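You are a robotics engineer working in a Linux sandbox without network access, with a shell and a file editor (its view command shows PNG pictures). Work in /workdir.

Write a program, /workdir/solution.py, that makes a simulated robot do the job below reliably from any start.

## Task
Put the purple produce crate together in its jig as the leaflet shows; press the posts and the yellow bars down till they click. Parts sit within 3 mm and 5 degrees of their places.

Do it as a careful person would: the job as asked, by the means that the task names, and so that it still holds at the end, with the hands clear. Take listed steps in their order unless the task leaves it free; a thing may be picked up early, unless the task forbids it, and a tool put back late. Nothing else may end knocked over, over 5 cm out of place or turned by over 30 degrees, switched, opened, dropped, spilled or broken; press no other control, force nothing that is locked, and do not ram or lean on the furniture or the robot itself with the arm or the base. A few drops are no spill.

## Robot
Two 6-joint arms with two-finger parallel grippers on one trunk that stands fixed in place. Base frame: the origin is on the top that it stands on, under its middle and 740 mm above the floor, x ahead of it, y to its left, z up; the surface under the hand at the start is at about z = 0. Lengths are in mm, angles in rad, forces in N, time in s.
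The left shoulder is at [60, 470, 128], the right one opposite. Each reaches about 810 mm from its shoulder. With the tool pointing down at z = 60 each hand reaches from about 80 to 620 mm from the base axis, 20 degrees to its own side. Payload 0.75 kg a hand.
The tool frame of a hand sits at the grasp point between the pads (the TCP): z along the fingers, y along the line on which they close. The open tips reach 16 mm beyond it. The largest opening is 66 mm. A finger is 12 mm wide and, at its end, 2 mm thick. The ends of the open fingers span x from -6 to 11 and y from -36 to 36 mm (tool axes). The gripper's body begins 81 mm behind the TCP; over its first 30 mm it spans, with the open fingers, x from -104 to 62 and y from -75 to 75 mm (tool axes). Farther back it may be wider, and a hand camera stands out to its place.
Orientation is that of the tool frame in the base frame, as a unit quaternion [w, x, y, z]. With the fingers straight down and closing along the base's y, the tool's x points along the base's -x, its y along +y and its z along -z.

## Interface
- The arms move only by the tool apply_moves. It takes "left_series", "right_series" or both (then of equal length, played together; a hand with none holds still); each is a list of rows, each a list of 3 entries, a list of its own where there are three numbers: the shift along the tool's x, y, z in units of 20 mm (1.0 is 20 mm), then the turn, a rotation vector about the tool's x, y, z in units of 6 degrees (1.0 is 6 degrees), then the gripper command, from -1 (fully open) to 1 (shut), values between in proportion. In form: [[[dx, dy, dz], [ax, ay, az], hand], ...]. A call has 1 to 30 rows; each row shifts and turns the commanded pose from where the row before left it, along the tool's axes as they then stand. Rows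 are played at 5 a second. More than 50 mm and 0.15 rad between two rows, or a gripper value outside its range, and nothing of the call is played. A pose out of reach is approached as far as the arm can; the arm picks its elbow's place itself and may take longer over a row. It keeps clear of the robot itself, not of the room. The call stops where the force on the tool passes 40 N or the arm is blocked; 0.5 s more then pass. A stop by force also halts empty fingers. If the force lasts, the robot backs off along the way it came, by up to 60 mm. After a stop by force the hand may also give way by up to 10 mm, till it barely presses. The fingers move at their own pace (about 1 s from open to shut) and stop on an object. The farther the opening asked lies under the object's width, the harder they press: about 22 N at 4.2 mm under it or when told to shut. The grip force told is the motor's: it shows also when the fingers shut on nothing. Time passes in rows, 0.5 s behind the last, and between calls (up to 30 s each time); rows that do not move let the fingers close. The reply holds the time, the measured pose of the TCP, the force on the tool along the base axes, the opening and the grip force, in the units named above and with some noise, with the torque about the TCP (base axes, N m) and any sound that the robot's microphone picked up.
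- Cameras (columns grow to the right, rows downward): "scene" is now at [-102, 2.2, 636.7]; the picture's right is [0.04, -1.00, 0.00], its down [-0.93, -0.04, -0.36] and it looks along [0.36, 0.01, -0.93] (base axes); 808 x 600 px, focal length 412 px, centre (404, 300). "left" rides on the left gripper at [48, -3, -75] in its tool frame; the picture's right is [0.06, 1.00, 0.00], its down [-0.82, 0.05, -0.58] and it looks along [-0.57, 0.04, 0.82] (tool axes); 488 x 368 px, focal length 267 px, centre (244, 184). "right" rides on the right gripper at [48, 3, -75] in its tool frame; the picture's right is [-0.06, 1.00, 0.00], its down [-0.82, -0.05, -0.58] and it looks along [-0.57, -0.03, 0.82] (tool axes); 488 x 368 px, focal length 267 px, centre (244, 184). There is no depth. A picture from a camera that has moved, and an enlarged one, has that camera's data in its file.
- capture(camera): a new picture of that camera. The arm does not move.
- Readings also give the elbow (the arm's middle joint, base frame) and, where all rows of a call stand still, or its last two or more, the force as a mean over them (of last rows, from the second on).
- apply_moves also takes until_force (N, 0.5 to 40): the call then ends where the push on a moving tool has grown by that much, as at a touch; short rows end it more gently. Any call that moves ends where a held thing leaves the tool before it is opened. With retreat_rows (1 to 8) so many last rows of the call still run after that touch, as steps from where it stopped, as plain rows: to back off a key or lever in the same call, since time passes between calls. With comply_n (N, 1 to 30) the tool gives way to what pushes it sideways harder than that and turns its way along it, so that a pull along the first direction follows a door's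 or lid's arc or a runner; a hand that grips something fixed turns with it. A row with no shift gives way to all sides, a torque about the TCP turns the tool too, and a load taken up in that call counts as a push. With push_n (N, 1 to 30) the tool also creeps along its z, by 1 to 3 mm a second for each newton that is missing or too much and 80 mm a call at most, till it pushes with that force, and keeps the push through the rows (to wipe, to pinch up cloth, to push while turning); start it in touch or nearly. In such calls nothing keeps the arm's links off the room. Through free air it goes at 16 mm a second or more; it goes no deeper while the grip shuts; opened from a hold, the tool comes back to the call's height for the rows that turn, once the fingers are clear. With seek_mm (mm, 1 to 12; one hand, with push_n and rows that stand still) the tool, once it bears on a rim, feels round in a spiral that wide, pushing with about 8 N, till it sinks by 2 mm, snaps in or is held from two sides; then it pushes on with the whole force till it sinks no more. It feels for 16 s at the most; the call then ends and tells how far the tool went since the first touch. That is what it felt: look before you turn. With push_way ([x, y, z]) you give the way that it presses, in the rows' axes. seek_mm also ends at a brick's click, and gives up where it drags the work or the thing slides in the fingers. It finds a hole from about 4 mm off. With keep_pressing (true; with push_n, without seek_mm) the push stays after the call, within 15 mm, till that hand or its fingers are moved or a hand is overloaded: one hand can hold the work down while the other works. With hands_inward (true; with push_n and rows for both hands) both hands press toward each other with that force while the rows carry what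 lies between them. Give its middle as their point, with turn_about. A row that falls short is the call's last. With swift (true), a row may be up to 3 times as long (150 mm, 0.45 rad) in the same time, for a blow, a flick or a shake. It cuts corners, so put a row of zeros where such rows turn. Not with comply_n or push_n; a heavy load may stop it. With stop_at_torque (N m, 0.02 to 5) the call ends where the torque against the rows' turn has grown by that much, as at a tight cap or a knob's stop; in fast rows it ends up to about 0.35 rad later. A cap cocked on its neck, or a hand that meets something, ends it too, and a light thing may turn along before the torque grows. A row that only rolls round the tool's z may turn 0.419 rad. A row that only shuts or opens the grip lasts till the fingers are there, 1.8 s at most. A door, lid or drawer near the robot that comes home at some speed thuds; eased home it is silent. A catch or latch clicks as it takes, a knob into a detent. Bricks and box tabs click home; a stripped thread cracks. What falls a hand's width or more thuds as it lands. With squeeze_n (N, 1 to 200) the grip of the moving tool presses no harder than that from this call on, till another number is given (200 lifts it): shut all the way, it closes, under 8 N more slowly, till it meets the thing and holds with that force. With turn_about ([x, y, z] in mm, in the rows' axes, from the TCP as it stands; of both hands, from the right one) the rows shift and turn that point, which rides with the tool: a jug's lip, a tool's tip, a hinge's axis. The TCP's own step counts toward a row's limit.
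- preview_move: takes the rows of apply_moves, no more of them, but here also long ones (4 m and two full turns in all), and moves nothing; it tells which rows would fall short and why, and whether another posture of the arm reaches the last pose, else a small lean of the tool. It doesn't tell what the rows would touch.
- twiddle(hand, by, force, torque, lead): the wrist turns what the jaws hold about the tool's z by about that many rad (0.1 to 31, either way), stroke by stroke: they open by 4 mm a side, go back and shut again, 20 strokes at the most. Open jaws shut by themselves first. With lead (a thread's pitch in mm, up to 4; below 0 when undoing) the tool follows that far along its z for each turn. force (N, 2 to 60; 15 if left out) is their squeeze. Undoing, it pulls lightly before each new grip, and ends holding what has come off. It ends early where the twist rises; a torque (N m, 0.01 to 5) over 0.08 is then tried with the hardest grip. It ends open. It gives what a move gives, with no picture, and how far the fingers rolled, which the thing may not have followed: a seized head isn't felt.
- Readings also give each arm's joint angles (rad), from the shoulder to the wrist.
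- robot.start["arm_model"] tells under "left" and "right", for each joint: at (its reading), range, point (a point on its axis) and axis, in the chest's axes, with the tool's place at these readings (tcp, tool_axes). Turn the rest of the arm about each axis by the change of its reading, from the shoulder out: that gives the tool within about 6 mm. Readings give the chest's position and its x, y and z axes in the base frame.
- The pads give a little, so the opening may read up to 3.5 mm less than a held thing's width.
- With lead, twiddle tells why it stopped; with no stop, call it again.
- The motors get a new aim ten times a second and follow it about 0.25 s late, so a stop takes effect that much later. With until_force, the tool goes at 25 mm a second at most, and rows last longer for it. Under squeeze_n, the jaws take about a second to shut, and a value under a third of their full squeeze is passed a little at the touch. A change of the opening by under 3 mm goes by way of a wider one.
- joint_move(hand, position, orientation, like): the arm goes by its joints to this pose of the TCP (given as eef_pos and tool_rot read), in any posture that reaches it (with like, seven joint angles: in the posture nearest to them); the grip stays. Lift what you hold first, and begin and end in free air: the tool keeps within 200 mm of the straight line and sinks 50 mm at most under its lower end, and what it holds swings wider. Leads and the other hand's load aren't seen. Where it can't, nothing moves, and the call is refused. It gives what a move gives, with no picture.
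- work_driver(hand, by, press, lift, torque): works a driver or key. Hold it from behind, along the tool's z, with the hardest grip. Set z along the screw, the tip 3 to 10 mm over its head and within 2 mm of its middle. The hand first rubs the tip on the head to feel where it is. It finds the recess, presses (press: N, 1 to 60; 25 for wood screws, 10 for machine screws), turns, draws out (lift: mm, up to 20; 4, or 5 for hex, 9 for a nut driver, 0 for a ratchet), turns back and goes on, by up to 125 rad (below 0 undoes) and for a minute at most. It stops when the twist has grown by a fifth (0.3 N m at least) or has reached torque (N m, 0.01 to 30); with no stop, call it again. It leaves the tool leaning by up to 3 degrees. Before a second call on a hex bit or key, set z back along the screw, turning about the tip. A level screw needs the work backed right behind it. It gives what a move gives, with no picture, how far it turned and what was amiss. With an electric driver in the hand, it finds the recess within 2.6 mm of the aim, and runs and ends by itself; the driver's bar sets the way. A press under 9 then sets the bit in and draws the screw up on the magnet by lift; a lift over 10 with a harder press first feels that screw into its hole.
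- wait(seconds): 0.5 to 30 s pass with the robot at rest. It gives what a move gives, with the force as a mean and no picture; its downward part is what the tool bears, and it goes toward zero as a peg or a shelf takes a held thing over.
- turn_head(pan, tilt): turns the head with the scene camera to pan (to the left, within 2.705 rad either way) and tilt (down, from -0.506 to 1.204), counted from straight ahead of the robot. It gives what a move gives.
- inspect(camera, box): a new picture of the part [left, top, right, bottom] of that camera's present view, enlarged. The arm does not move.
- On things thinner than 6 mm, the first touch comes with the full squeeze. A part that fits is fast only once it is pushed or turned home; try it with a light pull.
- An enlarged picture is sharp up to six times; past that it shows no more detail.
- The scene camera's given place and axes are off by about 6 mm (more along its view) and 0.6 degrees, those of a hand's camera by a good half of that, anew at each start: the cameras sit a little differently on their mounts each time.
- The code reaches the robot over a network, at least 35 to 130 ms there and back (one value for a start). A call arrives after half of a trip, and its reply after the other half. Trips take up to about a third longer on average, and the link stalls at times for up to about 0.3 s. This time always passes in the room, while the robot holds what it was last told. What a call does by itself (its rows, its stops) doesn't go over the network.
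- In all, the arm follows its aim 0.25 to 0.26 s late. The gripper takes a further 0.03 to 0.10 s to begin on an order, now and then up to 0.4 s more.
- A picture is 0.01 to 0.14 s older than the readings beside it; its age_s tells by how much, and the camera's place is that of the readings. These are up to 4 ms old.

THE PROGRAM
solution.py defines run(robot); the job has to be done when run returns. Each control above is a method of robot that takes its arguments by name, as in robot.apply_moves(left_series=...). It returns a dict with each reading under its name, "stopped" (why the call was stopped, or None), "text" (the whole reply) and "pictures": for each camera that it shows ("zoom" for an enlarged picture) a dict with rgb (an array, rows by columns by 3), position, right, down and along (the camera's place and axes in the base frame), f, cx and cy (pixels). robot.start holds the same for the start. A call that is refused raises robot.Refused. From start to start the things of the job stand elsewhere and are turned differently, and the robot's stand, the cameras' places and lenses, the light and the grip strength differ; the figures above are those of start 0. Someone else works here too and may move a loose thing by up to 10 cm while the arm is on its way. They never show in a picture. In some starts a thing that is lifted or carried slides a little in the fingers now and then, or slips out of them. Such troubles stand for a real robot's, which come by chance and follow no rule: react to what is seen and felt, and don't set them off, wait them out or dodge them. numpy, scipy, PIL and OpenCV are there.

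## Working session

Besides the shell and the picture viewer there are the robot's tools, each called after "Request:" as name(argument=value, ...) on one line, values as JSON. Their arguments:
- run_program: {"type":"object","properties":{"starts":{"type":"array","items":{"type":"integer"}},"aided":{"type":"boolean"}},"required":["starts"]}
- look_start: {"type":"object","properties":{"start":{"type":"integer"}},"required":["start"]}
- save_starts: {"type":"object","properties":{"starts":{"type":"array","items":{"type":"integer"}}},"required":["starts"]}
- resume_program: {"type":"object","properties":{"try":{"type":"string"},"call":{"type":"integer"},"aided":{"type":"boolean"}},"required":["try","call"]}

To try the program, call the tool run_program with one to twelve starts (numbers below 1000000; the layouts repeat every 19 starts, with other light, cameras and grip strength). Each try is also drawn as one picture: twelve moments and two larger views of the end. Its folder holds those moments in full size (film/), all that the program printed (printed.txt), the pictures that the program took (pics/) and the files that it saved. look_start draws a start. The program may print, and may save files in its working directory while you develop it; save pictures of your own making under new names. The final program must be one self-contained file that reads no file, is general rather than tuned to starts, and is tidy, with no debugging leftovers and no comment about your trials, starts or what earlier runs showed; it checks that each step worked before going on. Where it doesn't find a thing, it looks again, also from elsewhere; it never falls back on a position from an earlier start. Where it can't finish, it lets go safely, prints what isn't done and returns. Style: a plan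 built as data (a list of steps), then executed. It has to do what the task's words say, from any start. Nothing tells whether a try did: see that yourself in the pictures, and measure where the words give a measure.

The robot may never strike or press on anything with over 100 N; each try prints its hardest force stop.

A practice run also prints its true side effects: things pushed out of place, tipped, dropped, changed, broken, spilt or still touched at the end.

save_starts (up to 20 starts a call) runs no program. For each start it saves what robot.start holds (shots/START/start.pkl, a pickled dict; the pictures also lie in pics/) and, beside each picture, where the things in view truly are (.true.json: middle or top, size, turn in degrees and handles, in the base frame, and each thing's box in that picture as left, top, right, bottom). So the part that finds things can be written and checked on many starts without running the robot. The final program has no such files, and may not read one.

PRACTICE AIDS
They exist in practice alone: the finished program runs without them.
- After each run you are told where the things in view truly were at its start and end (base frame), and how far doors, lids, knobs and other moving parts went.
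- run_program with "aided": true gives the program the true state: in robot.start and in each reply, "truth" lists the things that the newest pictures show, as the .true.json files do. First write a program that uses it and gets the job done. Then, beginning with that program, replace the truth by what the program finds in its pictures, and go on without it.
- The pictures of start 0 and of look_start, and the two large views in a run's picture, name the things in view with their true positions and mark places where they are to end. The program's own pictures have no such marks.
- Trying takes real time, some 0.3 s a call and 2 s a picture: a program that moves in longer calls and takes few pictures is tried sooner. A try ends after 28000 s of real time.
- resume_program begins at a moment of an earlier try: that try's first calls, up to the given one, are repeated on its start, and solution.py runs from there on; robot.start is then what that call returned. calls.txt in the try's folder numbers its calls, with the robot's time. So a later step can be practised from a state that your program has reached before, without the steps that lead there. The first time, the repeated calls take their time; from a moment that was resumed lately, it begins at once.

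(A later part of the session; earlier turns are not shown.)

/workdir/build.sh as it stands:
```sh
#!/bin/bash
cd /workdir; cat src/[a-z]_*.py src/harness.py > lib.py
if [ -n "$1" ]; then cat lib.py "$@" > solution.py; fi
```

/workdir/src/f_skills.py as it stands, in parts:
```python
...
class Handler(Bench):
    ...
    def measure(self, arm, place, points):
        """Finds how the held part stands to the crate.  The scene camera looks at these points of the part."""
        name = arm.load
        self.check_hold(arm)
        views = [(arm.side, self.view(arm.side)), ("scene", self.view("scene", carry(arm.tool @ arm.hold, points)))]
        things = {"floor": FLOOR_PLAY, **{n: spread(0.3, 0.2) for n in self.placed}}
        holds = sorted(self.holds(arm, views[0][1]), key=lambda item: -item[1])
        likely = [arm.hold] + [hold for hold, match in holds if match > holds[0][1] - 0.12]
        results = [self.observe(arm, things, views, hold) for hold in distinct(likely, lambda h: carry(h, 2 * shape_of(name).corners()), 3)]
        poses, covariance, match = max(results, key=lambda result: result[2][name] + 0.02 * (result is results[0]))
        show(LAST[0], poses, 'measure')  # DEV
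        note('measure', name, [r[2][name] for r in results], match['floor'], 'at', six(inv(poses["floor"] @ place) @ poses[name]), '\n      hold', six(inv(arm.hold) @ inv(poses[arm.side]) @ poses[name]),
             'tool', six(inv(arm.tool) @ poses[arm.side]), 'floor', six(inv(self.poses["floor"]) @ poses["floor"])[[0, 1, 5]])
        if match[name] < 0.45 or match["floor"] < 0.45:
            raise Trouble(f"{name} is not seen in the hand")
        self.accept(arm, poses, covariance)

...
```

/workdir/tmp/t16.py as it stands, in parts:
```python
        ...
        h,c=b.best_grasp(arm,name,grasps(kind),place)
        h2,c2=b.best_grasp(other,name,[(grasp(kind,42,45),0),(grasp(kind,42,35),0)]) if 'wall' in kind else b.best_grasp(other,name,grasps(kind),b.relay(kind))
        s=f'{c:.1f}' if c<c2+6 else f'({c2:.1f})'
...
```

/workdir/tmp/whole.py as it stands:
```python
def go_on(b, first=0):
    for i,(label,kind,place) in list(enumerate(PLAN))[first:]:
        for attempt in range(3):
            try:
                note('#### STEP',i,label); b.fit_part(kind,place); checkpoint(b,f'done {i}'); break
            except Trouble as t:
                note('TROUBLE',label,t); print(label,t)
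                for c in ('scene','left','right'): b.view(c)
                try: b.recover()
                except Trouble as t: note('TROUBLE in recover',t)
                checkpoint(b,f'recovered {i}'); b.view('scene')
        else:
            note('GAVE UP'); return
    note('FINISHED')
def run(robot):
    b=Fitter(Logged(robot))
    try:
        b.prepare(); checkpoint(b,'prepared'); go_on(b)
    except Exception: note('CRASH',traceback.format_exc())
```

```bash
cd /workdir; awk '/^\[205 /,/^\[228 /' runs/015_start28/log.txt | cut -c1-200; echo; awk '/^\[32[0-9] /,/^\[348 /' runs/015_start28/log.txt | cut -c1-200; ls tmp/show | grep measure
```

```text
[205 346s]    glide [-0.12  1.28 -6.04] [-0.98 -1.48 -0.18] [8 0 0 8 1 0] [  5.25  -0.44   3.67 -10.35  -1.17   0.81] [-0.8 -0.1 -5.2]
[206 347s]    glide [-2.56 -1.3  -0.81] [ 0.37 -0.97  0.04] [0 1 0 0 0 0] [-2.03 16.68 -0.68 -9.28 -6.96  1.57] [ 2.2  4.5 -1.6]
[207 350s]    go [1.45 1.78 0.02]
[208 350s] watch long wall 2 {'long wall 2': 0.89} 9.1 hold [-0.    0.   -0.34 -0.06  0.04  0.16]
[208 350s] == checkpoint in hand
[210 360s]    go [ 3.79  0.4  -2.65]
[211 360s]    go [ 3.99  0.3  -2.65]
[213 360s] find_load long wall 2 [0.85, 0.84, 0.85, 0.49] [ 5.21  0.12 -3.51  0.21 -3.69 -0.1 ]
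[213 360s] measure long wall 2 {'long wall 2': 0.9, 'floor': 0.72} at [ 5.08 -2.08 21.25  1.98 -3.43  0.28] 
      hold [ 0.32 -0.17 -0.7  -0.27 -0.17  0.17] tool [ 0.02 -1.17  0.16 -0.53  0.23 -0.09] floor [ 0.11  0.01 -0.01]
[214 364s]    settle [-10.46  -0.02   8.47] [-0.98 -0.81 -1.78] [1 1 1 1 0 0] [ 19.23  -5.86  10.46 -21.94 -10.07   5.12]
[215 366s]    settle [-5.19  4.36  2.82] [-0.85 -0.4  -0.51] [1 1 1 1 0 0] [ 16.72  -1.83   1.76 -28.7  -13.97  10.14]
[216 369s]    settle [-3.01  2.53  1.87] [-0.33 -0.43 -0.49] [1 1 1 1 0 0] [ 13.65  -2.93   3.45 -20.87 -14.33  -2.  ]
[218 369s] measure long wall 2 {'long wall 2': 0.85, 'floor': 0.82} at [-0.12  2.13 -3.34 -0.27 -0.   -0.65] 
      hold [-0.58 -0.41 -0.5  -0.74  0.38 -0.3 ] tool [ 0.2  -0.47 -0.49 -0.08  0.05  0.28] floor [0.46 0.5  0.27]
[219 371s]    glide [-0.5   0.6   0.62] [ 0.02 -0.06  0.37] [8 1 1 1 0 0] [ 11.87  -1.43   3.58 -20.16 -10.44   8.32] [ 1.  -0.4  1.4]
[219 371s] dipped (7, 14, 2) [ 0.11  0.4  -0.83 -0.24 -0.06 -0.28] [ 1.  -0.4  1.4]
[220 372s]    glide [ 0.1  -1.91  0.21] [-0.72  0.51 -1.42] [0 0 1 0 1 1] [  8.9  -21.06   8.66 -30.43  -6.39  17.45] [ 3.4 -6.2 -0.1]
[220 372s] dipped (8, 12, -2) [-0.99 -0.14  0.19  1.43  0.51  0.71] [ 3.4 -6.2 -0.1]
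[221 374s]    glide [-1.19  0.29  0.46] [-0.58  0.37 -1.14] [1 1 0 0 1 1] [ 21.27  -1.55  -8.35 -23.93   0.62  14.71] [-0.6  3.4 -1. ]
[221 374s] dipped (14, 2, -1.5) [ 0.09  1.75 -0.84  1.15  0.37  0.56] [-0.6  3.4 -1. ]
[222 376s]    glide [-0.5  -0.57  0.39] [-0.83  0.3  -1.18] [1 1 1 0 0 0] [ 24.17  -5.91   7.2  -27.59 -21.54   9.57] [1.6 0.6 2.6]
[222 376s] dipped (30, 0, 0) [-0.31  1.29 -0.41  1.38  0.31  0.44] [1.6 0.6 2.6]
[224 376s] measure long wall 2 {'long wall 2': 0.72, 'floor': 0.79} at [-0.82 -0.24  0.33 -0.18  0.85  0.05] 
      hold [-0.7  -0.26  0.08 -1.8   0.67 -0.16] tool [ 0.66 -1.69 -0.49 -0.35 -0.13  0.04] floor [-0.06 -0.18 -0.01]
[225 381s]    glide [ 1.2   0.04 -0.78] [0.14 0.08 0.38] [8 1 1 1 0 0] [ 22.84   0.25   7.8  -17.56 -12.32   4.51] [3.9 0.  3.2]
[225 381s] wall down [-0.62 -0.43 -0.63 -0.34  0.08 -0.22] [3.9 0.  3.2]
[227 385s]    glide [-5.32  8.34  8.09] [-2.02 -1.02 -0.86] [8 0 0 0 1 1] [ 14.41 -30.92  -7.02 -22.27 -16.48  13.62] [ 0.9 -1.  -5.5]
[229 392s]    go [ 0.72 -0.69  3.34]
[230 392s] inspect long wall 2 {'long wall 2': 0.8, 'floor': 0.85} [ 0.45 -0.78 -0.26 -0.33  0.14  0.  ]
[230 392s] == checkpoint done 4
[230 392s] #### STEP 5 the near long wall
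[232 392s] find_holder stand [0.78, 0.33, 0.78, 0.37, 0.78, 0.33, 0.78, 0.33] [ 78.58 284.47  -0.05   0.     0.     6.14]
[232 392s] best_grasp left long wall 1 [3.04, inf, 3.06, inf, 17.68, 4.96, inf, 3.9, inf, 13.75, 2.84, inf, 3.69, inf, inf]
[232 392s] best_grasp right long wall 1 [inf, inf, inf]
[233 402s]    go [ 0.28 -1.74  8.85]
[234 403s]    go [ 0.24 -4.83 10.35]
[235 403s] aim_at long wall 1 {'long wall 1': 0.92, 'short wall 1': 0.73, 'short wall 2': 0.7} tool [-0.21  1.43  0.15 -0.1   0.1  -0.21] part [ 0.03 -0.07  0.    0.12  0.02 -0.07]
[236 406s]    glide [ 3.54 -3.29 -3.89] [ 1.42  1.04 -0.35] [1 1 1 0 0 8] [ 14.8    8.25  12.66 -25.11  -3.08   7.11] [ 0.4 -0.7  3.5]
[237 408s]    glide [ 2.52 -1.07 -2.06] [0.41 0.44 0.24] [8 1 1 0 0 8] [  9.53   7.26  14.02 -24.28  -8.71   8.54] [-0.4 -0.4  3.4]
[238 408s] aim_at long wall 1 {'long wall 1': 0.89, 'short wall 1': 0.34, 'short wall 2': 0.8} tool [ 0.1   0.63 -0.35  0.05  0.   -0.  ] part [ 0.   -0.08 -0.02  0.12  0.13  0.05]
[239 410s]    settle [ 1.91 -1.76 -0.89] [0.48 0.18 0.36] [1 1 1 1 0 1] [  8.5    5.64  14.54 -24.67  -2.85  13.78]
[240 412s]    settle [ 0.6   0.47 -0.97] [ 0.15 -0.3   0.22] [1 1 1 1 0 1] [  1.51  10.38  14.25 -18.69  -7.68   6.68]
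[241 413s] gripped long wall 1 9.2 miss [ 0.58  0.65 -0.75  0.15 -0.3   0.22]
[241 413s] way_out [0. 0. 0. 0. 0. 0.]
[242 416s]    glide [-0.2  -0.33 -3.39] [ 1.02  0.24 -0.14] [8 0 0 8 1 8] [  5.53  -6.48  -2.58 -21.01  -6.9    8.66] [-1.   0.4 -3.7]
[243 418s]    go [3.61 0.46 0.79]
[244 418s] watch long wall 1 {'long wall 1': 0.94} 9.2 hold [-0.    0.   -0.55 -0.14  0.48 -0.11]
[244 418s] == checkpoint in hand
[245 422s]    go [0.75 2.69 5.8 ]
[246 423s]    go [1.66 1.89 6.4 ]
[248 423s] measure long wall 1 {'long wall 1': 0.88, 'floor': 0.74} at [ 0.09  1.68 35.3  -0.84 -1.51  1.11] 
      hold [ 0.25 -0.07  0.56 -0.04 -0.87  0.05] tool [-0.78  0.87 -0.07  0.72  0.03 -0.02] floor [-0.   -0.01  0.01]
[249 426s]    settle [1.89 8.4  5.32] [ 0.26  0.94 -1.1 ] [1 0 1 1 0 1] [ 24.84 -28.61  17.66 -22.31 -13.24   9.45]
[250 428s]    settle [-0.42 -0.5   3.35] [ 0.04  0.64 -0.13] [1 0 1 1 0 1] [ 17.64 -37.59  25.92 -21.45 -18.71   5.94]
[251 430s]    settle [-0.59 -0.42  0.36] [0.36 0.14 0.3 ] [1 0 1 1 0 1] [ 21.08 -37.33  29.87 -27.5  -20.52  14.49]
[253 430s] measure long wall 1 {'long wall 1': 0.86, 'floor': 0.75} at [ 0.46 -0.39 -0.26 -0.3   0.17 -0.46] 
      hold [-0.23 -0.06 -0.14  0.06 -0.1  -0.13] tool [-0.3   0.09 -0.28  0.01  0.13  0.01] floor [-0.02  0.04  0.03]
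[254 432s]    glide [-0.38 -0.52 -1.89] [ 0.07 -0.22  0.13] [8 0 1 0 0 1] [ 20.57 -33.15  30.42 -22.1  -19.65  12.05] [  3.  -11.7   2.8]
[254 432s] dipped (7, 14, 2) [ 0.73 -0.67  1.97 -0.07 -0.22 -0.13] [  3.  -11.7   2.8]
[255 433s]    glide [-0.34 -0.11  7.01] [ 0.09  1.45 -0.22] [8 1 1 8 0 8] [ 19.81 -10.64  29.63 -20.75 -28.76   7.62] [0.9 1.7 2.5]
[255 433s] dipped (8, 12, -2) [-1.89 -0.17 -7.48 -0.08  1.45  0.22] [0.9 1.7 2.5]
[256 435s]    glide [0.62 1.16 0.47] [-0.    0.27 -0.37] [0 0 1 1 0 0] [ -0.08 -35.31  25.7  -23.42 -21.11  -0.69] [  0.7 -11.2   0.8]
[256 435s] dipped (14, 2, -1.5) [-1.04  1.29 -0.56  0.    0.27  0.37] [  0.7 -11.2   0.8]
[257 437s]    glide [ 0.61  1.55 -0.96] [-0.09 -0.1  -0.33] [8 0 1 8 0 0] [  2.9  -30.52  23.2  -22.08 -16.87   0.54] [  0.3 -10.3   1.7]
[257 437s] dipped (30, 0, 0) [-0.46  1.8   0.99  0.09 -0.1   0.32] [  0.3 -10.3   1.7]
[259 437s] measure long wall 1 {'long wall 1': 0.86, 'floor': 0.74} at [-0.58  1.04  0.7  -0.07 -0.13 -0.01] 
      hold [-0.15  0.01 -0.07  0.06 -0.16 -0.33] tool [-0.28 -0.32  0.17  0.22  0.13  0.01] floor [ 0.12 -0.07 -0.01]
[260 442s]    glide [ 0.98  1.29 -0.39] [ 0.18  0.03 -0.  ] [8 1 1 8 0 8] [  7.28  10.44  22.12 -25.26 -17.99   5.68] [ 0.3 -3.5 14.1]
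[260 442s] wall down [-1.03  1.01 -1.62 -0.18  0.03  0.  ] [ 0.3 -3.5 14.1]
[262 446s]    glide [-1.02  0.34 -4.65] [-0.13 -0.33  0.  ] [8 0 0 8 1 8] [  7.11 -30.71   7.75 -23.72 -15.06   5.34] [ 0.3  0.3 -3. ]
[264 452s]    go [-4.46  3.54 -1.19]
[265 452s] inspect long wall 1 {'long wall 1': 0.92, 'floor': 0.89} [-0.23  0.52 -0.32  0.12  0.04  0.06]
[265 452s] == checkpoint done 5
[265 452s] #### STEP 6 the left short wall
[267 452s] find_holder stand [0.73, 0.31, 0.31, 0.73, 0.73, 0.25, 0.73, 0.3] [  88.22  196.22   -0.04    0.     -0.   -173.69]
[267 452s] best_grasp left short wall 2 [1.1, 1.41, 1.37, 3.88, 7.63, 1.73, 2.05, 2.0, 4.52, 9.78, 1.74, 2.06, 2.01, 4.54, 8.49]
[267 452s] best_grasp right short wall 2 [inf, inf, inf]
[268 464s]    go [2.07 0.69 7.53]
[269 465s]    go [ 1.09 -3.74 14.01]
[270 465s] aim_at short wall 2 {'short wall 1': 0.71, 'short wall 2': 0.93} tool [ 0.   -0.18  0.14 -0.02 -0.02 -0.02] part [ 0.03  0.07  0.   -0.1   0.03 -0.13]
[271 467s]    glide [-0.11 -0.93  4.58] [ 0.56 -0.   -0.27] [8 1 1 8 0 0] [  9.45  -0.51  16.38 -20.32 -10.09  -1.63] [-0.2 -0.1  1.4]
[272 469s]    glide [-0.39 -0.12  1.86] [-0.02 -0.19  0.15] [8 1 1 8 0 0] [ 10.37   1.58  15.82 -23.82  -6.46   5.76] [ 0.  -0.6  3. ]
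[273 469s] aim_at short wall 2 {'short wall 1': 0.69, 'short wall 2': 0.91} tool [ 0.19 -0.13 -0.17 -0.01  0.04  0.04] part [ 0.01  0.06 -0.01 -0.1   0.01  0.03]
[274 470s] gripped short wall 2 9.0 miss [-0.17 -1.41  0.52  0.11 -0.15  0.21]
[274 470s] way_out [0. 0. 0. 0. 0. 0.]
[275 472s]    glide [-0.55 -0.26 -3.88] [-1.04 -0.11  0.52] [8 0 0 8 1 8] [  9.43 -14.79   0.06 -25.54  -8.19  14.28] [-1.   0.1 -4.6]
[276 475s]    go [0.99 0.05 0.31]
[277 475s] watch short wall 2 {'short wall 2': 0.56} 9.0 hold [-0.16  0.   -0.58 -0.01 -0.13 -0.28]
[277 475s] find_load short wall 2 [0.91, 0.93, 0.85, 0.9] [ 1.8  -0.1  -3.38 -0.17 -0.27 -0.4 ]
[277 475s] == checkpoint in hand
[278 482s]    go [-1.   2.5  5.2]
[279 482s]    go [-0.81  2.4   5.3 ]
[281 482s] measure short wall 2 {'short wall 2': 0.86, 'floor': 0.74} at [-2.    1.94 33.4  -0.68 -0.23 -0.11] 
      hold [-1.    0.28  0.18  0.19  0.08  0.13] tool [ 0.61  0.69  0.07 -0.1  -0.12 -0.16] floor [ 0.03  0.09 -0.02]
[282 485s]    settle [ 1.06 -0.03  5.54] [-0.62  0.18 -0.11] [1 1 1 1 0 0] [ 14.48  -6.6   11.89 -22.62  -5.34  -2.14]
[283 487s]    settle [0.25 1.59 1.37] [-0.15  0.18 -0.19] [1 1 1 1 0 0] [ 18.13  -2.01   6.57 -24.81  -5.28  -1.17]
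[284 490s]    settle [-0.59  1.07  1.69] [-0.14  0.18 -0.3 ] [1 1 1 1 0 0] [ 20.56  -3.75   5.1  -25.69  -4.05  -2.12]
[286 490s] measure short wall 2 {'short wall 2': 0.86, 'floor': 0.73} at [ 0.15  1.25 -2.06  0.3   0.43  0.09] 
      hold [-0.03  0.14  0.04  0.1   0.25 -0.11] tool [ 0.38 -0.02  0.42 -0.06 -0.    0.09] floor [0.05 0.03 0.02]
[287 492s]    glide [ 0.36  0.44 -1.84] [-0.31  0.43 -0.02] [1 8 1 0 0 8] [ 20.85  -7.21  18.29 -24.84 -20.13  -0.77] [ 1.5 -0.6  2.7]
[287 492s] dipped (7, 14, 2) [-1.04  0.93  1.84  0.31  0.43  0.02] [ 1.5 -0.6  2.7]
[288 493s]    glide [ 1.87 -0.06 -0.92] [-0.34  0.46  0.51] [8 8 1 0 0 8] [ 19.06 -10.74  15.77 -25.27 -17.92   6.19] [ 2.  -1.2  3.8]
[288 493s] dipped (8, 12, -2) [-2.58  0.46  0.91  0.34  0.46 -0.51] [ 2.  -1.2  3.8]
[289 495s]    glide [ 0.59 -0.42 -1.5 ] [-0.24  0.68 -0.22] [1 0 1 0 0 1] [ 21.64 -30.19  20.01 -29.85 -19.88  10.62] [ 3.5 -6.2  2. ]
[289 495s] dipped (14, 2, -1.5) [-1.64 -0.04  1.5   0.24  0.68  0.21] [ 3.5 -6.2  2. ]
[290 497s]    glide [-0.26  0.06 -2.77] [-0.17  0.45 -0.1 ] [1 0 1 0 0 1] [ 22.49 -26.99  20.39 -26.8  -20.72  13.69] [ 3.8 -7.   1. ]
[290 497s] dipped (30, 0, 0) [-0.45  0.33  2.77  0.17  0.45  0.1 ] [ 3.8 -7.   1. ]
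[292 497s] measure short wall 2 {'short wall 2': 0.88, 'floor': 0.73} at [-1.05 -0.04  3.37  0.02  0.37  0.03] 
      hold [-0.67  0.05  0.57 -0.05  0.04 -0.  ] tool [ 0.18 -0.3  -0.03  0.1  -0.12  0.05] floor [-0.02 -0.02  0.01]
[293 502s]    glide [ 0.94 -0.38 -2.78] [ 0.04  0.04 -0.16] [8 1 1 0 0 8] [ 20.3    0.22  13.32 -21.34 -13.44   9.1 ] [ 2.5 -0.8  3.2]
[293 502s] wall down [-1.02 -0.44  0.78 -0.04  0.04  0.16] [ 2.5 -0.8  3.2]
[295 505s]    glide [1.   2.23 1.33] [ 0.01 -0.19  0.14] [8 0 0 8 1 8] [ 13.11 -17.34 -13.04 -27.    -1.42  12.6 ] [-0.6  0.2 -4. ]
[297 510s]    go [-2.74  2.62 -2.48]
[298 510s] inspect short wall 2 {'short wall 2': 0.82, 'floor': 0.81} [-0.34  0.08 -0.21  0.39 -0.37 -0.02]
[298 510s] == checkpoint done 6
[298 510s] #### STEP 7 the right short wall
[300 510s] find_holder stand [0.78, 0.35, 0.28, 0.78, 0.36, 0.78, 0.35, 0.78] [ 74.16 326.68  -0.02   0.     0.     5.96]
[300 510s] best_grasp right short wall 1 [inf, inf, inf, inf, inf, inf, inf, inf, inf, inf, inf, inf, inf, inf, inf]
[300 510s] best_grasp left short wall 1 [0.22, 0.16, 0.11]
[301 518s]    go [2.54 1.75 8.33]
[302 519s]    go [ 0.57 -1.28  7.74]
[303 519s] aim_at short wall 1 {'short wall 1': 0.96} tool [-0.17  0.43 -0.01 -0.04 -0.02  0.  ] part [-0.02 -0.08  0.    0.13 -0.03 -0.06]
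[304 521s]    glide [1.78 2.61 0.21] [-0.22  0.01  0.34] [8 1 1 8 0 0] [  8.48   5.78   1.85 -24.78 -10.32   1.82] [ 0.9 -1.5  2.8]
[305 523s]    glide [ 0.64  1.14 -1.35] [-0.1   0.26  0.06] [0 1 1 1 0 0] [  1.56   3.98   6.46 -25.15 -17.22   3.51] [ 1.2 -1.8  2.8]
[306 523s] aim_at short wall 1 {'short wall 1': 0.93} tool [ 0.28  0.04  0.54  0.01 -0.01 -0.01] part [ 0.08 -0.01  0.01  0.01  0.07 -0.08]
[307 525s]    settle [1.64 0.14 0.97] [-0.28 -0.09  0.48] [1 1 1 1 0 0] [  9.84   3.99   4.29 -23.46 -12.45   2.43]
[308 528s]    settle [ 0.71  0.19 -0.68] [-0.06  0.04  0.08] [1 1 1 1 0 0] [ 11.66   5.47   6.14 -23.66 -16.53   1.77]
[309 529s] gripped short wall 1 9.0 miss [ 1.58  0.52  0.37 -0.37  0.02  0.35]
[309 529s] way_out [0. 0. 0. 0. 0. 0.]
[310 531s]    glide [1.59 1.58 0.12] [0.17 0.13 0.12] [8 0 0 0 1 1] [  7.   -12.35 -12.59 -23.54  -6.85  13.04] [ 0.2  0.2 -4.5]
[311 533s]    go [ 2.13  1.62 -1.97]
[312 533s] watch short wall 1 {'short wall 1': 0.93} 9.0 hold [-0.15  0.01 -0.28 -0.32 -0.16 -0.01]
[313 538s]    go [3.32 3.94 8.77]
[315 538s] measure short wall 1 {'short wall 1': 0.74, 'floor': 0.72} at [ 2.87 -4.68 10.09 -0.66  1.33  0.17] 
      hold [ 0.37 -0.56  0.56 -1.22  0.46 -0.33] tool [ 0.21 -1.36  0.07 -0.35 -0.01 -0.18] floor [ 0.22 -0.05  0.08]
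[316 544s]    go [ 1.6  -2.02  8.41]
[317 545s]    go [ 0.44 -3.77  2.69]
[318 545s] hand_over {'floor': 0.68, 'short wall 1': 0.92} [ 0.3  -0.77 -0.24 -0.02 -0.03 -0.11]
[319 547s]    glide [ 0.91  2.44 -1.61] [-0.26  0.16 -0.01] [1 1 8 1 0 8] [  7.24  -5.64 -16.79   2.17  -0.8    4.62] [-1.5 -5.5 -2.7]
[320 547s] hand_over {'floor': 0.68, 'short wall 1': 0.93} [ 0.18  0.24 -0.28 -0.12 -0.02  0.08]
[321 550s]    glide [-0.72 -1.03 -0.81] [ 0.12 -0.57  0.47] [1 1 1 1 0 8] [  2.6   -5.9    3.16   7.82 -13.51 -10.23] [ 0.9 -1.   1.4]
[322 552s] taken 8.6 [-0.65 -1.08  0.09  0.1  -0.34  0.29]
[324 555s]    glide [-2.49 -8.07  0.37] [ 0.45 -0.34 -0.93] [0 0 0 8 1 8] [ 18.21 -22.91  -5.84 -28.7   -9.5    8.34] [ 0.8 -0.3 -4.2]
[325 561s]    go [1.15 1.92 2.45]
[326 561s] watch short wall 1 {'short wall 1': 0.59} 8.6 hold [-0.14 -0.01  0.    0.29 -0.3   0.2 ]
[326 561s] find_load short wall 1 [0.67, 0.68, 0.67, 0.54] [-2.04 -0.18 -0.35  0.19  1.53  0.02]
[326 561s] == checkpoint in hand
[327 566s]    go [-3.49  0.75  2.27]
[328 567s]    go [-2.9   0.44  1.77]
[330 567s] measure short wall 1 {'short wall 1': 0.76, 'floor': 0.81} at [-1.79  1.11 31.4  -0.1  -1.36 -0.73] 
      hold [ 0.63 -0.45  0.83 -0.54 -0.99 -0.29] tool [ 0.69  0.26 -0.7  -0.12 -0.06  0.03] floor [-0.09 -0.01 -0.01]
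[331 569s]    settle [-2.97  1.7   0.62] [-0.35 -0.44  0.38] [1 1 1 0 0 0] [ 3.65 -6.63 -1.72  2.47  5.48 -8.98]
[332 571s]    settle [-1.5  -0.56  0.89] [-0.04  0.04 -0.1 ] [1 1 1 0 0 0] [ 5.83 -6.43 -6.87  2.7   5.73 -1.01]
[333 574s]    settle [ 0.08  0.15 -1.38] [-0.14 -0.07  0.13] [1 1 1 0 0 0] [ 6.37 -6.18  0.    1.28  2.01 -7.79]
[335 574s] measure short wall 1 {'short wall 1': 0.79, 'floor': 0.8} at [ 1.22  0.13  0.99 -0.12 -0.04 -0.15] 
      hold [ 0.13 -0.29 -0.38 -0.1   0.06  0.15] tool [-0.08  0.3  -0.31 -0.02 -0.03  0.13] floor [-0.05  0.01 -0.  ]
[336 576s]    glide [-0.02  0.91  0.07] [ 0.03 -0.17  0.23] [8 8 1 0 0 0] [  4.25  -7.69   1.13   3.24   3.82 -11.81] [1.2 0.1 1.5]
< truncated lines 159-244 >
...s]    glide [ 0.33  0.3  -0.87] [ 0.01 -0.1  -0.05] [8 1 1 8 0 8] [-0.53 -1.04  3.38  2.33 -3.24  8.  ] [-1.   1.   2.9]
[409 695s] aim_at bar 2 {'bar 2': 0.77} tool [ 0.28 -0.26 -0.33  0.06  0.07 -0.  ] part [ 0.04  0.04 -0.01  0.1  -0.11  0.  ]
[410 698s]    settle [-0.36 -2.01 -1.02] [ 0.19 -0.08  0.18] [1 1 1 1 0 1] [11.4  -0.96  6.05  4.26 -5.2   6.23]
[411 700s]    settle [ 0.91 -0.57 -0.63] [ 0.18 -0.09 -0.07] [1 1 1 1 0 1] [ 9.55  4.58  2.42  7.25 -5.82  4.37]
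[412 701s] gripped bar 2 26.7 miss [ 1.25 -0.6  -0.22  0.09 -0.01 -0.07]
[412 701s] way_out [22.9   0.   13.92  0.   -9.   -0.  ]
[413 702s]    glide [-0.59 -0.02 -0.18] [ 0.08 -0.32  0.2 ] [8 0 0 8 1 8] [ 10.37 -19.14 -12.55   6.4    0.03   2.34] [ 2.3 -0.4 -3.5]
[414 704s]    glide [ 0.04 -1.15 -1.82] [-0.24 -0.49 -0.15] [0 0 1 1 0 0] [ 9.07 -8.65  1.25 -5.69 -6.5  20.97] [-2.1  3.9 -1.4]
[415 707s]    go [ 0.79 -0.93  0.57]
[416 707s] watch bar 2 {'bar 2': 0.8} 26.7 hold [-0.18  0.01 -0.53  0.14 -0.52 -0.02]
[416 707s] == checkpoint in hand
[417 711s]    go [-2.07 -0.02  0.48]
[418 712s]    go [0.21 6.42 8.28]
[420 712s] measure bar 2 {'bar 2': 0.82, 'floor': 0.76} at [ 0.71  6.69 33.9   0.81 -0.7   0.79] 
      hold [ 0.21 -0.03 -0.27 -0.31  0.15 -0.05] tool [-0.08 -0.12  0.13 -0.07 -0.05 -0.24] floor [ 0.07 -0.02  0.04]
[421 715s]    settle [-0.42  0.54  2.55] [ 0.21  0.14 -0.3 ] [1 1 1 1 0 1] [10.28 -5.63  3.05 -1.09 -3.56 11.58]
[422 717s]    settle [2.22 1.76 1.05] [ 0.08 -0.09 -0.19] [1 1 1 1 0 1] [ 1.75 -7.23  4.27  1.17 -2.47  4.25]
[423 719s]    settle [-0.29  1.37 -0.17] [-0.02 -0.1  -0.29] [1 1 1 1 0 1] [ 4.37 -9.03  8.99  1.64 -4.14 10.27]
[424 721s]    settle [ 0.48 -0.14 -0.25] [-0.03  0.13  0.05] [1 1 1 1 0 1] [ 5.58 -5.97  5.45 -1.58 -4.7   8.16]
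[425 724s]    glide [ 0.52  0.08 -0.47] [0.08 0.04 0.2 ] [8 1 1 8 0 8] [ 4.31 -6.62  7.41 -1.64 -7.21  3.47] [1.3 1.6 2.6]
[425 724s] bar on [-0.53  0.05  5.47 -0.08  0.04 -0.2 ]   [1.3 1.6 2.6]
[426 725s]    said heard: snap
[426 725s]    glide [ 0.06 -0.43 -2.4 ] [-0.15 -0.19  0.16] [8 1 1 8 0 0] [ 3.55 -0.67  6.28  0.53 -6.85  1.78] [ 1.9  1.3 10.3]
[426 725s] bar pressed [ 0.02 -0.39  1.4   0.15 -0.19 -0.16]  snap  [ 1.9  1.3 10.3]
[429 729s]    glide [-0.38 -0.66  5.84] [0.58 0.21 0.28] [8 0 0 8 1 8] [  5.15 -23.5  -20.08  -0.9    4.25   3.19] [ 0.6  0.2 -3.8]
[431 734s]    go [-0.28  1.78  1.54]
[432 734s] inspect bar 2 {'bar 2': 0.92, 'floor': 0.8} [ 0.3  -0.44  0.25 -1.28 -0.07 -0.15]
[432 734s] == checkpoint done 9
[432 734s] FINISHED

[320 547s] hand_over {'floor': 0.68, 'short wall 1': 0.93} [ 0.18  0.24 -0.28 -0.12 -0.02  0.08]
[321 550s]    glide [-0.72 -1.03 -0.81] [ 0.12 -0.57  0.47] [1 1 1 1 0 8] [  2.6   -5.9    3.16   7.82 -13.51 -10.23] [ 0.9 -1.   1.4]
[322 552s] taken 8.6 [-0.65 -1.08  0.09  0.1  -0.34  0.29]
[324 555s]    glide [-2.49 -8.07  0.37] [ 0.45 -0.34 -0.93] [0 0 0 8 1 8] [ 18.21 -22.91  -5.84 -28.7   -9.5    8.34] [ 0.8 -0.3 -4.2]
[325 561s]    go [1.15 1.92 2.45]
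[326 561s] watch short wall 1 {'short wall 1': 0.59} 8.6 hold [-0.14 -0.01  0.    0.29 -0.3   0.2 ]
[326 561s] find_load short wall 1 [0.67, 0.68, 0.67, 0.54] [-2.04 -0.18 -0.35  0.19  1.53  0.02]
[326 561s] == checkpoint in hand
[327 566s]    go [-3.49  0.75  2.27]
[328 567s]    go [-2.9   0.44  1.77]
[330 567s] measure short wall 1 {'short wall 1': 0.76, 'floor': 0.81} at [-1.79  1.11 31.4  -0.1  -1.36 -0.73] 
      hold [ 0.63 -0.45  0.83 -0.54 -0.99 -0.29] tool [ 0.69  0.26 -0.7  -0.12 -0.06  0.03] floor [-0.09 -0.01 -0.01]
[331 569s]    settle [-2.97  1.7   0.62] [-0.35 -0.44  0.38] [1 1 1 0 0 0] [ 3.65 -6.63 -1.72  2.47  5.48 -8.98]
[332 571s]    settle [-1.5  -0.56  0.89] [-0.04  0.04 -0.1 ] [1 1 1 0 0 0] [ 5.83 -6.43 -6.87  2.7   5.73 -1.01]
[333 574s]    settle [ 0.08  0.15 -1.38] [-0.14 -0.07  0.13] [1 1 1 0 0 0] [ 6.37 -6.18  0.    1.28  2.01 -7.79]
[335 574s] measure short wall 1 {'short wall 1': 0.79, 'floor': 0.8} at [ 1.22  0.13  0.99 -0.12 -0.04 -0.15] 
      hold [ 0.13 -0.29 -0.38 -0.1   0.06  0.15] tool [-0.08  0.3  -0.31 -0.02 -0.03  0.13] floor [-0.05  0.01 -0.  ]
[336 576s]    glide [-0.02  0.91  0.07] [ 0.03 -0.17  0.23] [8 8 1 0 0 0] [  4.25  -7.69   1.13   3.24   3.82 -11.81] [1.2 0.1 1.5]
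[336 576s] dipped (7, 14, 2) [ 0.21  0.75 -0.15 -0.16 -0.17 -0.16] [1.2 0.1 1.5]
[337 578s]    glide [0.69 0.06 2.52] [0.42 0.27 0.22] [8 8 8 0 0 0] [-0.2  -9.13 -3.61  1.77  2.02 -9.81] [1.9 1.8 2.8]
[337 578s] dipped (8, 12, -2) [-2.42 -0.65 -1.51 -0.47  0.27  0.07] [1.9 1.8 2.8]
[338 579s]    glide [-0.8   0.78  2.09] [0.64 0.49 0.06] [1 0 1 0 0 0] [  2.45 -30.71   4.63   1.26  -5.67  -7.14] [5.9 5.4 1.1]
[338 579s] dipped (14, 2, -1.5) [-1.28 -0.16 -1.93 -0.55  0.49  0.33] [5.9 5.4 1.1]
[339 581s]    glide [-1.78  0.28  2.09] [0.41 0.32 0.18] [1 0 1 0 0 0] [  4.92 -28.41   0.35   2.38  -0.    -6.16] [6.3 6.7 0.8]
[339 581s] dipped (30, 0, 0) [-0.24 -0.39 -2.59 -0.43  0.32  0.1 ] [6.3 6.7 0.8]
[341 581s] measure short wall 1 {'short wall 1': 0.82, 'floor': 0.77} at [-0.35 -0.37 -3.37 -0.58  0.3   0.05] 
      hold [-0.11 -0.08 -0.1  -0.04 -0.01 -0.03] tool [-0.37  0.28  0.57  0.08 -0.01  0.07] floor [-0.04  0.03  0.  ]
[342 586s]    glide [ 2.61  1.37 -2.2 ] [ 0.47  0.07 -0.33] [8 1 1 0 0 0] [ -0.34  -8.47  12.57   4.15 -12.8   -9.87] [4.  0.9 8.3]
[342 586s] wall down [-0.9   0.86  1.34 -0.18  0.07  0.55] [4.  0.9 8.3]
[344 589s]    glide [-2.9  -1.46  3.5 ] [0.73 0.52 0.54] [8 0 0 8 1 1] [ -1.23 -31.15 -12.29   6.63  -1.61   0.29] [ 0.3  0.3 -3.4]
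[346 594s]    go [-1.02  2.74  7.3 ]
[347 594s] inspect short wall 1 {'short wall 1': 0.75, 'floor': 0.79} [-0.1  -0.04 -0.07 -0.3  -0.28  0.01]
[347 594s] == checkpoint done 7
[347 594s] #### STEP 8 the left bar
[349 594s] find_bar 0.72 [  96.48 -306.58   -0.      0.     -0.     88.68]
[350 594s] find_bar 0.73 [  27.85 -280.52   -0.      0.     -0.01  104.53]
[350 594s] best_grasp left bar 1 [inf, inf, inf, inf, inf, inf, inf, inf, inf, inf, inf, inf]
[350 594s] best_grasp right bar 1 [25.61, 0.79, 115.52, 1.56, 4.9, 0.71, 61.9, 10.52, 64.6, 10.4, 186.36, 2.64]
[351 600s]    go [-1.4  -3.04  3.09]
[352 602s]    go [-0.2   6.1   8.51]
[353 602s] aim_at bar 1 {'bar 1': 0.83} tool [ 0.07 -0.04  0.25  0.    0.01 -0.01] part [ 0.01  0.    0.01 -0.01 -0.02 -0.02]
[354 604s]    glide [-1.65  1.02 -3.13] [-0.13 -0.54 -0.4 ] [8 1 1 0 0 1] [-4.85 -0.39  4.66 -2.92 -0.92  7.94] [0.2 1.4 2.3]
[355 607s]    glide [-1.04  0.18 -0.27] [-0.23  0.09 -0.06] [8 1 1 0 0 1] [-3.15 -7.82  6.03 -4.54 -1.26  9.52] [-0.6  0.8  2.3]
[356 607s] aim_at bar 1 {'bar 1': 0.85} tool [ 0.43 -0.04 -0.1   0.04  0.06  0.02] part [ 0.06 -0.   -0.01  0.07 -0.07  0.04]
[357 609s]    settle [-1.01  1.04 -1.69] [-0.2  -0.13  0.49] [1 1 1 1 0 1] [ 3.6  -3.59  8.6  -0.49 -5.4  -0.16]
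[358 611s]    settle [-1.04 -0.19 -1.  ] [-0.06 -0.03  0.01] [1 1 1 1 0 1] [ 5.1  -5.36 12.1  -0.07 -7.18  3.46]
[359 612s] gripped bar 1 26.9 miss [-0.75 -0.1  -0.51 -0.06 -0.03  0.01]
[359 612s] way_out [50.9   0.   13.92  0.   -9.   -0.  ]
[360 614s]    glide [-1.47 -0.49 -3.36] [ 0.16 -0.51  0.39] [8 0 0 8 1 8] [  4.54 -16.72  -5.74   1.37  -4.72  -4.17] [-0.1 -1.5 -4. ]
[361 617s]    glide [ 1.15  0.63 -0.76] [ 0.05 -0.51 -0.61] [1 0 0 1 0 0] [  2.9   -9.24 -17.27  -0.08   0.19   3.5 ] [-0.7 -1.  -3.2]
[362 620s]    go [ 0.73 -0.04 -1.91]
[363 620s] watch bar 1 {'bar 1': 0.84} 26.9 hold [ 0.15  0.   -0.52  0.03 -0.29 -0.06]
[364 624s]    go [-4.81  0.05  2.17]
[365 625s]    go [-3.98  5.33  7.71]
[367 625s] measure bar 1 {'bar 1': 0.74, 'floor': 0.85} at [ 3.92 -6.08 26.91 -0.76 -0.19  1.04] 
      hold [-0.04 -0.02  0.    0.4  -0.08  0.19] tool [-0.22 -0.04  0.73 -0.05 -0.05  0.04] floor [-0.03  0.01 -0.06]
[368 628s]    settle [-0.87  0.84  3.27] [-0.65 -0.04 -0.33] [1 1 1 1 0 1] [  3.64 -12.51  10.69   0.91  -7.69   6.61]
[369 630s]    settle [-0.34  0.11  1.88] [ 0.11 -0.14 -0.01] [1 1 1 1 0 1] [ 5.3  -9.53  3.52 -1.76  1.95  6.04]
[370 632s]    glide [-0.16 -0.16 -0.74] [0.11 0.08 0.07] [8 1 1 8 0 1] [ 4.06 -8.37  6.55 -0.49 -1.42  3.39] [1.1 4.  6.5]
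[370 632s] set down [ 0.32 -0.19 -0.8  -0.13  0.08 -0.04]
[372 635s]    glide [-0.8  -0.09  5.2 ] [-0.83 -0.07 -0.05] [8 0 0 1 1 0] [  4.93 -28.45  -9.14   0.03  -7.11  -1.97] [-0.8 -3.5 -3.6]
[374 642s]    go [1.87 3.3  4.15]
[375 642s] rested bar 1 0.86 [ 0.42 -0.04 -0.    0.01 -0.01  0.31]
[375 642s] best_grasp left bar 1 [0.5, 0.51, 0.51, 1.22, 0.83, 0.84, 0.91, 1.57, 0.74, 0.92, 0.85, 1.58]
[375 642s] best_grasp right bar 1 [0.99, 0.51, 0.61, 1.25, 1.09, 0.82, 1.08, 1.61, 1.3, 0.95, 0.89, 1.61]
[376 648s]    go [ 0.99  1.88 10.78]
[377 648s]    go [ 1.1   1.39 11.08]
[378 648s] aim_at bar 1 {'bar 1': 0.72} tool [-0.26 -0.2   0.2   0.02 -0.06  0.02] part [-0.05  0.04  0.01 -0.02  0.04  0.09]
[379 651s]    glide [-2.41 -2.35  1.62] [ 0.29  0.01 -0.47] [8 1 1 8 0 8] [ 17.7   -3.44  12.97 -27.2   -9.26   2.31] [ 0.9 -1.7  3.8]
[380 653s]    glide [-2.51 -0.58  1.  ] [-0.17  0.01 -0.46] [1 8 1 8 0 0] [ 16.35 -10.72  17.81 -26.46 -16.09  -1.85] [ 1.2 -3.8  2. ]
[381 653s] aim_at bar 1 {'bar 1': 0.73} tool [-0.3   0.47 -0.32 -0.08 -0.    0.01] part [-0.06 -0.1  -0.01 -0.11 -0.01  0.02]
[382 655s]    settle [-2.39 -1.01  1.42] [ 0.11 -0.1   0.  ] [1 1 1 1 0 1] [ 17.89  -4.53  17.04 -22.69 -10.2   15.4 ]
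[383 657s]    settle [-1.1  -0.4   0.33] [ 0.1  -0.1  -0.11] [1 1 1 1 0 1] [ 18.22  -4.07  16.63 -21.79  -8.75  13.71]
[384 659s] gripped bar 1 27.3 miss [-0.8  -0.21  1.39 -0.01  0.01 -0.11]
[384 659s] way_out [0. 0. 0. 0. 0. 0.]
[385 660s]    go [-0.21 -2.49  2.55]
[386 660s] watch bar 1 {'bar 1': 0.7} 27.3 hold [ 0.13  0.02 -0.81 -0.08 -0.4  -0.05]
[386 660s] == checkpoint in hand
[387 663s]    go [ 1.26 -5.69  5.4 ]
[388 664s]    go [ 0.9  -3.8  10.65]
[390 664s] measure bar 1 {'bar 1': 0.77, 'floor': 0.72} at [ 1.23 -3.65 36.59 -1.24 -0.26 -0.07] 
      hold [ 0.29  0.05 -0.38  0.28  0.    0.05] tool [ 0.15  0.68 -0.34  0.3  -0.11  0.19] floor [-0.11  0.08  0.02]
[391 666s]    settle [1.11 1.   1.89] [-0.26  0.3  -0.12] [1 1 1 1 0 1] [ 17.6   -4.95  11.59 -25.81 -10.06  12.83]
[392 668s]    settle [-0.31 -0.64 -0.01] [ 0.2  -0.04 -0.12] [1 1 1 1 0 1] [ 18.03  -4.33  12.79 -25.34  -6.58  11.7 ]
[393 671s]    glide [ 0.15  0.03 -1.61] [ 0.07 -0.06 -0.07] [8 1 1 8 0 8] [ 17.47  -1.76  14.99 -24.83 -11.5    9.74] [ 1.5 -1.1  2.4]
[393 671s] bar on [-0.12  0.01  6.62 -0.07 -0.06  0.07]   [ 1.5 -1.1  2.4]
[394 672s]    glide [ 0.03 -0.08 -2.6 ] [ 0.3  -0.07 -0.1 ] [8 1 1 8 0 8] [ 17.81   1.12  14.58 -25.67 -10.22   8.55] [ 1.  -0.7  4.3]
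[394 672s] bar pressed [ 0.01 -0.17  1.6  -0.3  -0.07  0.1 ]    [ 1.  -0.7  4.3]
[395 674s]    said heard: snap
[395 674s]    glide [-0.16 -0.17 -6.64] [ 0.41 -0.3  -0.11] [8 1 1 8 0 8] [ 16.96   6.56  21.53 -23.17 -19.36   4.89] [ 2.3 -2.9 13.6]
[395 674s] bar pressed [ 0.31 -0.28  0.64 -0.41 -0.3   0.11]   snap  [ 2.3 -2.9 13.6]
[398 678s]    glide [-0.75 -1.6   0.3 ] [0.02 0.04 0.04] [8 0 0 8 1 8] [ 13.83 -25.67  -0.99 -28.96  -8.55   9.99] [-1.2  0.8 -3.3]
[400 683s]    go [-3.52  2.76 -3.62]
[401 683s] inspect bar 1 {'bar 1': 0.89, 'floor': 0.85} [ 0.45  0.16  0.5   1.16 -0.03  0.07]
[401 683s] == checkpoint done 8
[401 683s] #### STEP 9 the right bar
[403 683s] find_bar 0.73 [  27.85 -280.52   -0.      0.     -0.01  104.53]
[403 683s] best_grasp right bar 2 [0.22, 0.32, 33.34, 1.02, 0.38, 0.67, 9.41, 1.38, 8.49, 0.68, 76.26, 1.38]
[403 683s] best_grasp left bar 2 [inf, inf, inf, inf, inf, inf, inf, inf, inf, inf, inf, inf]
[404 689s]    go [ 1.06 -2.93  4.1 ]
[405 691s]    go [-0.95  5.78  9.14]
[406 691s] aim_at bar 2 {'bar 2': 0.75} tool [ 0.1   0.12  0.13  0.01  0.03 -0.02] part [ 0.01 -0.02  0.    0.05 -0.04 -0.08]
[407 693s]    glide [ 0.87 -0.6   0.03] [ 0.11 -0.26 -0.07] [8 1 1 8 0 8] [ 0.88 -3.29  1.74  2.28  1.18  8.6 ] [-0.6  1.3  1.9]
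[408 695s]    glide [ 0.33  0.3  -0.87] [ 0.01 -0.1  -0.05] [8 1 1 8 0 8] [-0.53 -1.04  3.38  2.33 -3.24  8.  ] [-1.   1.   2.9]
[409 695s] aim_at bar 2 {'bar 2': 0.77} tool [ 0.28 -0.26 -0.33  0.06  0.07 -0.  ] part [ 0.04  0.04 -0.01  0.1  -0.11  0.  ]
[410 698s]    settle [-0.36 -2.01 -1.02] [ 0.19 -0.08  0.18] [1 1 1 1 0 1] [11.4  -0.96  6.05  4.26 -5.2   6.23]
[411 700s]    settle [ 0.91 -0.57 -0.63] [ 0.18 -0.09 -0.07] [1 1 1 1 0 1] [ 9.55  4.58  2.42  7.25 -5.82  4.37]
[412 701s] gripped bar 2 26.7 miss [ 1.25 -0.6  -0.22  0.09 -0.01 -0.07]
[412 701s] way_out [22.9   0.   13.92  0.   -9.   -0.  ]
[413 702s]    glide [-0.59 -0.02 -0.18] [ 0.08 -0.32  0.2 ] [8 0 0 8 1 8] [ 10.37 -19.14 -12.55   6.4    0.03   2.34] [ 2.3 -0.4 -3.5]
[414 704s]    glide [ 0.04 -1.15 -1.82] [-0.24 -0.49 -0.15] [0 0 1 1 0 0] [ 9.07 -8.65  1.25 -5.69 -6.5  20.97] [-2.1  3.9 -1.4]
[415 707s]    go [ 0.79 -0.93  0.57]
[416 707s] watch bar 2 {'bar 2': 0.8} 26.7 hold [-0.18  0.01 -0.53  0.14 -0.52 -0.02]
[416 707s] == checkpoint in hand
[417 711s]    go [-2.07 -0.02  0.48]
[418 712s]    go [0.21 6.42 8.28]
[420 712s] measure bar 2 {'bar 2': 0.82, 'floor': 0.76} at [ 0.71  6.69 33.9   0.81 -0.7   0.79] 
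      hold [ 0.21 -0.03 -0.27 -0.31  0.15 -0.05] tool [-0.08 -0.12  0.13 -0.07 -0.05 -0.24] floor [ 0.07 -0.02  0.04]
[421 715s]    settle [-0.42  0.54  2.55] [ 0.21  0.14 -0.3 ] [1 1 1 1 0 1] [10.28 -5.63  3.05 -1.09 -3.56 11.58]
[422 717s]    settle [2.22 1.76 1.05] [ 0.08 -0.09 -0.19] [1 1 1 1 0 1] [ 1.75 -7.23  4.27  1.17 -2.47  4.25]
[423 719s]    settle [-0.29  1.37 -0.17] [-0.02 -0.1  -0.29] [1 1 1 1 0 1] [ 4.37 -9.03  8.99  1.64 -4.14 10.27]
[424 721s]    settle [ 0.48 -0.14 -0.25] [-0.03  0.13  0.05] [1 1 1 1 0 1] [ 5.58 -5.97  5.45 -1.58 -4.7   8.16]
[425 724s]    glide [ 0.52  0.08 -0.47] [0.08 0.04 0.2 ] [8 1 1 8 0 8] [ 4.31 -6.62  7.41 -1.64 -7.21  3.47] [1.3 1.6 2.6]
[425 724s] bar on [-0.53  0.05  5.47 -0.08  0.04 -0.2 ]   [1.3 1.6 2.6]
[426 725s]    said heard: snap
[426 725s]    glide [ 0.06 -0.43 -2.4 ] [-0.15 -0.19  0.16] [8 1 1 8 0 0] [ 3.55 -0.67  6.28  0.53 -6.85  1.78] [ 1.9  1.3 10.3]
[426 725s] bar pressed [ 0.02 -0.39  1.4   0.15 -0.19 -0.16]  snap  [ 1.9  1.3 10.3]
[429 729s]    glide [-0.38 -0.66  5.84] [0.58 0.21 0.28] [8 0 0 8 1 8] [  5.15 -23.5  -20.08  -0.9    4.25   3.19] [ 0.6  0.2 -3.8]
[431 734s]    go [-0.28  1.78  1.54]
[432 734s] inspect bar 2 {'bar 2': 0.92, 'floor': 0.8} [ 0.3  -0.44  0.25 -1.28 -0.07 -0.15]
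[432 734s] == checkpoint done 9
[432 734s] FINISHED
0073_measure0.jpg
0073_measure1.jpg
0074_measure0.jpg
0074_measure1.jpg
0123_measure0.jpg
0123_measure1.jpg
0126_measure0.jpg
0126_measure1.jpg
0150_measure0.jpg
0150_measure1.jpg
0154_measure0.jpg
0154_measure1.jpg
0176_measure0.jpg
0176_measure1.jpg
0181_measure0.jpg
0181_measure1.jpg
0193_measure0.jpg
0193_measure1.jpg
0208_measure0.jpg
0208_measure1.jpg
0213_measure0.jpg
0213_measure1.jpg
0248_measure0.jpg
0248_measure1.jpg
0281_measure0.jpg
0281_measure1.jpg
0330_measure0.jpg
0330_measure1.jpg
0390_measure0.jpg
0390_measure1.jpg
0420_measure0.jpg
0420_measure1.jpg
```

```bash
cd /workdir; sed -i 's/result\[2\]\[name\] + 0.02 \* (result is results\[0\])/result[2][name] + 0.08 * (result is results[0])/' src/f_skills.py; sed -i 's/\[(grasp(kind,42,45),0),(grasp(kind,42,35),0)\]/[(grasp(kind,42,t),0) for t in (45,36,28)]/' tmp/t16.py; ./build.sh tmp/whole.py; timeout 560 python3 tmp/t16.py
```

```text
0 (2.7) (0.9) 0.0 0.0 2.7 1.1 1.1 (0.2) (0.4) 0.4[39  0  0]g13 14s
1 (3.0) (0.9) 0.0 0.0 2.5 1.1 1.0 (0.1) (0.4) 1.6[55  0  0]g15 15s
2 (3.0) (0.9) 0.0 0.0 2.3 1.4 0.9 (0.1) (0.4)[11  0  0]g13 0.0 13s
3 (3.0) (0.9) 0.5 0.1 2.6 1.3 1.2 (0.1) (0.4) 0.1[19  0  0]g15 14s
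4 (3.1) (0.9) 0.0 0.0 2.5 1.1 1.0 (0.3) (0.4)[27  0  0]g15 2.4 15s
5 (3.4) (0.9) 0.0 0.0 2.3 1.3 1.2 (0.1) (0.4)[35  0  0]g14 0.0 13s
6 (3.1) (0.9) 0.0 0.0 2.4 1.1 1.4 (0.1) (0.4)[15  0  0]g14 0.1[19  0  0]g13 14s
7 (3.0) (0.9) 0.0 0.0 2.4 1.4 0.9 (17.2) (0.4) 0.0[7 0 0]g14 14s
8 (3.1) (0.9) 0.0 0.0 2.6 1.2 1.0 (0.1) (0.4) 0.3[51  0  0]g16 14s
9 (2.9) (0.9) 0.0 0.0 26.7 1.1 1.0 (0.1) (0.4)[23  0  0]g14 0.3[51  0  0]g16 15s
10 (3.1) (0.9) 0.0 0.0 2.6 1.3 1.4 (0.2) (0.4) 6.3 15s
11 (3.3) (0.9) 0.0 0.0 2.2 1.4 0.9 (0.2) (0.4) 0.5[51  0  0]g12 14s
12 (3.4) (0.9) 0.0 0.0 2.2 1.3 1.1 (0.1) (0.4)[47  0  0]g12 0.0 14s
13 (2.8) (0.9) 0.0 0.0 2.4 1.1 1.0 (0.1) (0.4)[43  0  0]g13 0.1[15  0  0]g13 14s
14 (2.9) (0.9) 0.0 0.0 2.2 1.3 1.2 (0.3) (0.4)[15  0  0]g12 0.0 13s
15 (2.8) (0.9) 0.0 1.3 2.4 1.1 1.3 (0.3) (0.4)[7 0 0]g14 0.0 13s
16 (3.1) (0.9) 0.0 0.0 2.5 0.9 1.3 (0.2) (0.4) 0.7[ -1 -10  10]g14 14s
17 (3.1) (0.9) 0.0 0.0 2.3 1.4 1.2 (0.1) (0.4)[11  0  0]g14 0.0 14s
18 (3.1) (0.9) 0.0 0.0 4.3 2.5 1.1 (0.3) (0.4)[31  0  0]g14 16.3[ 47 -10   0]g10 17s
```

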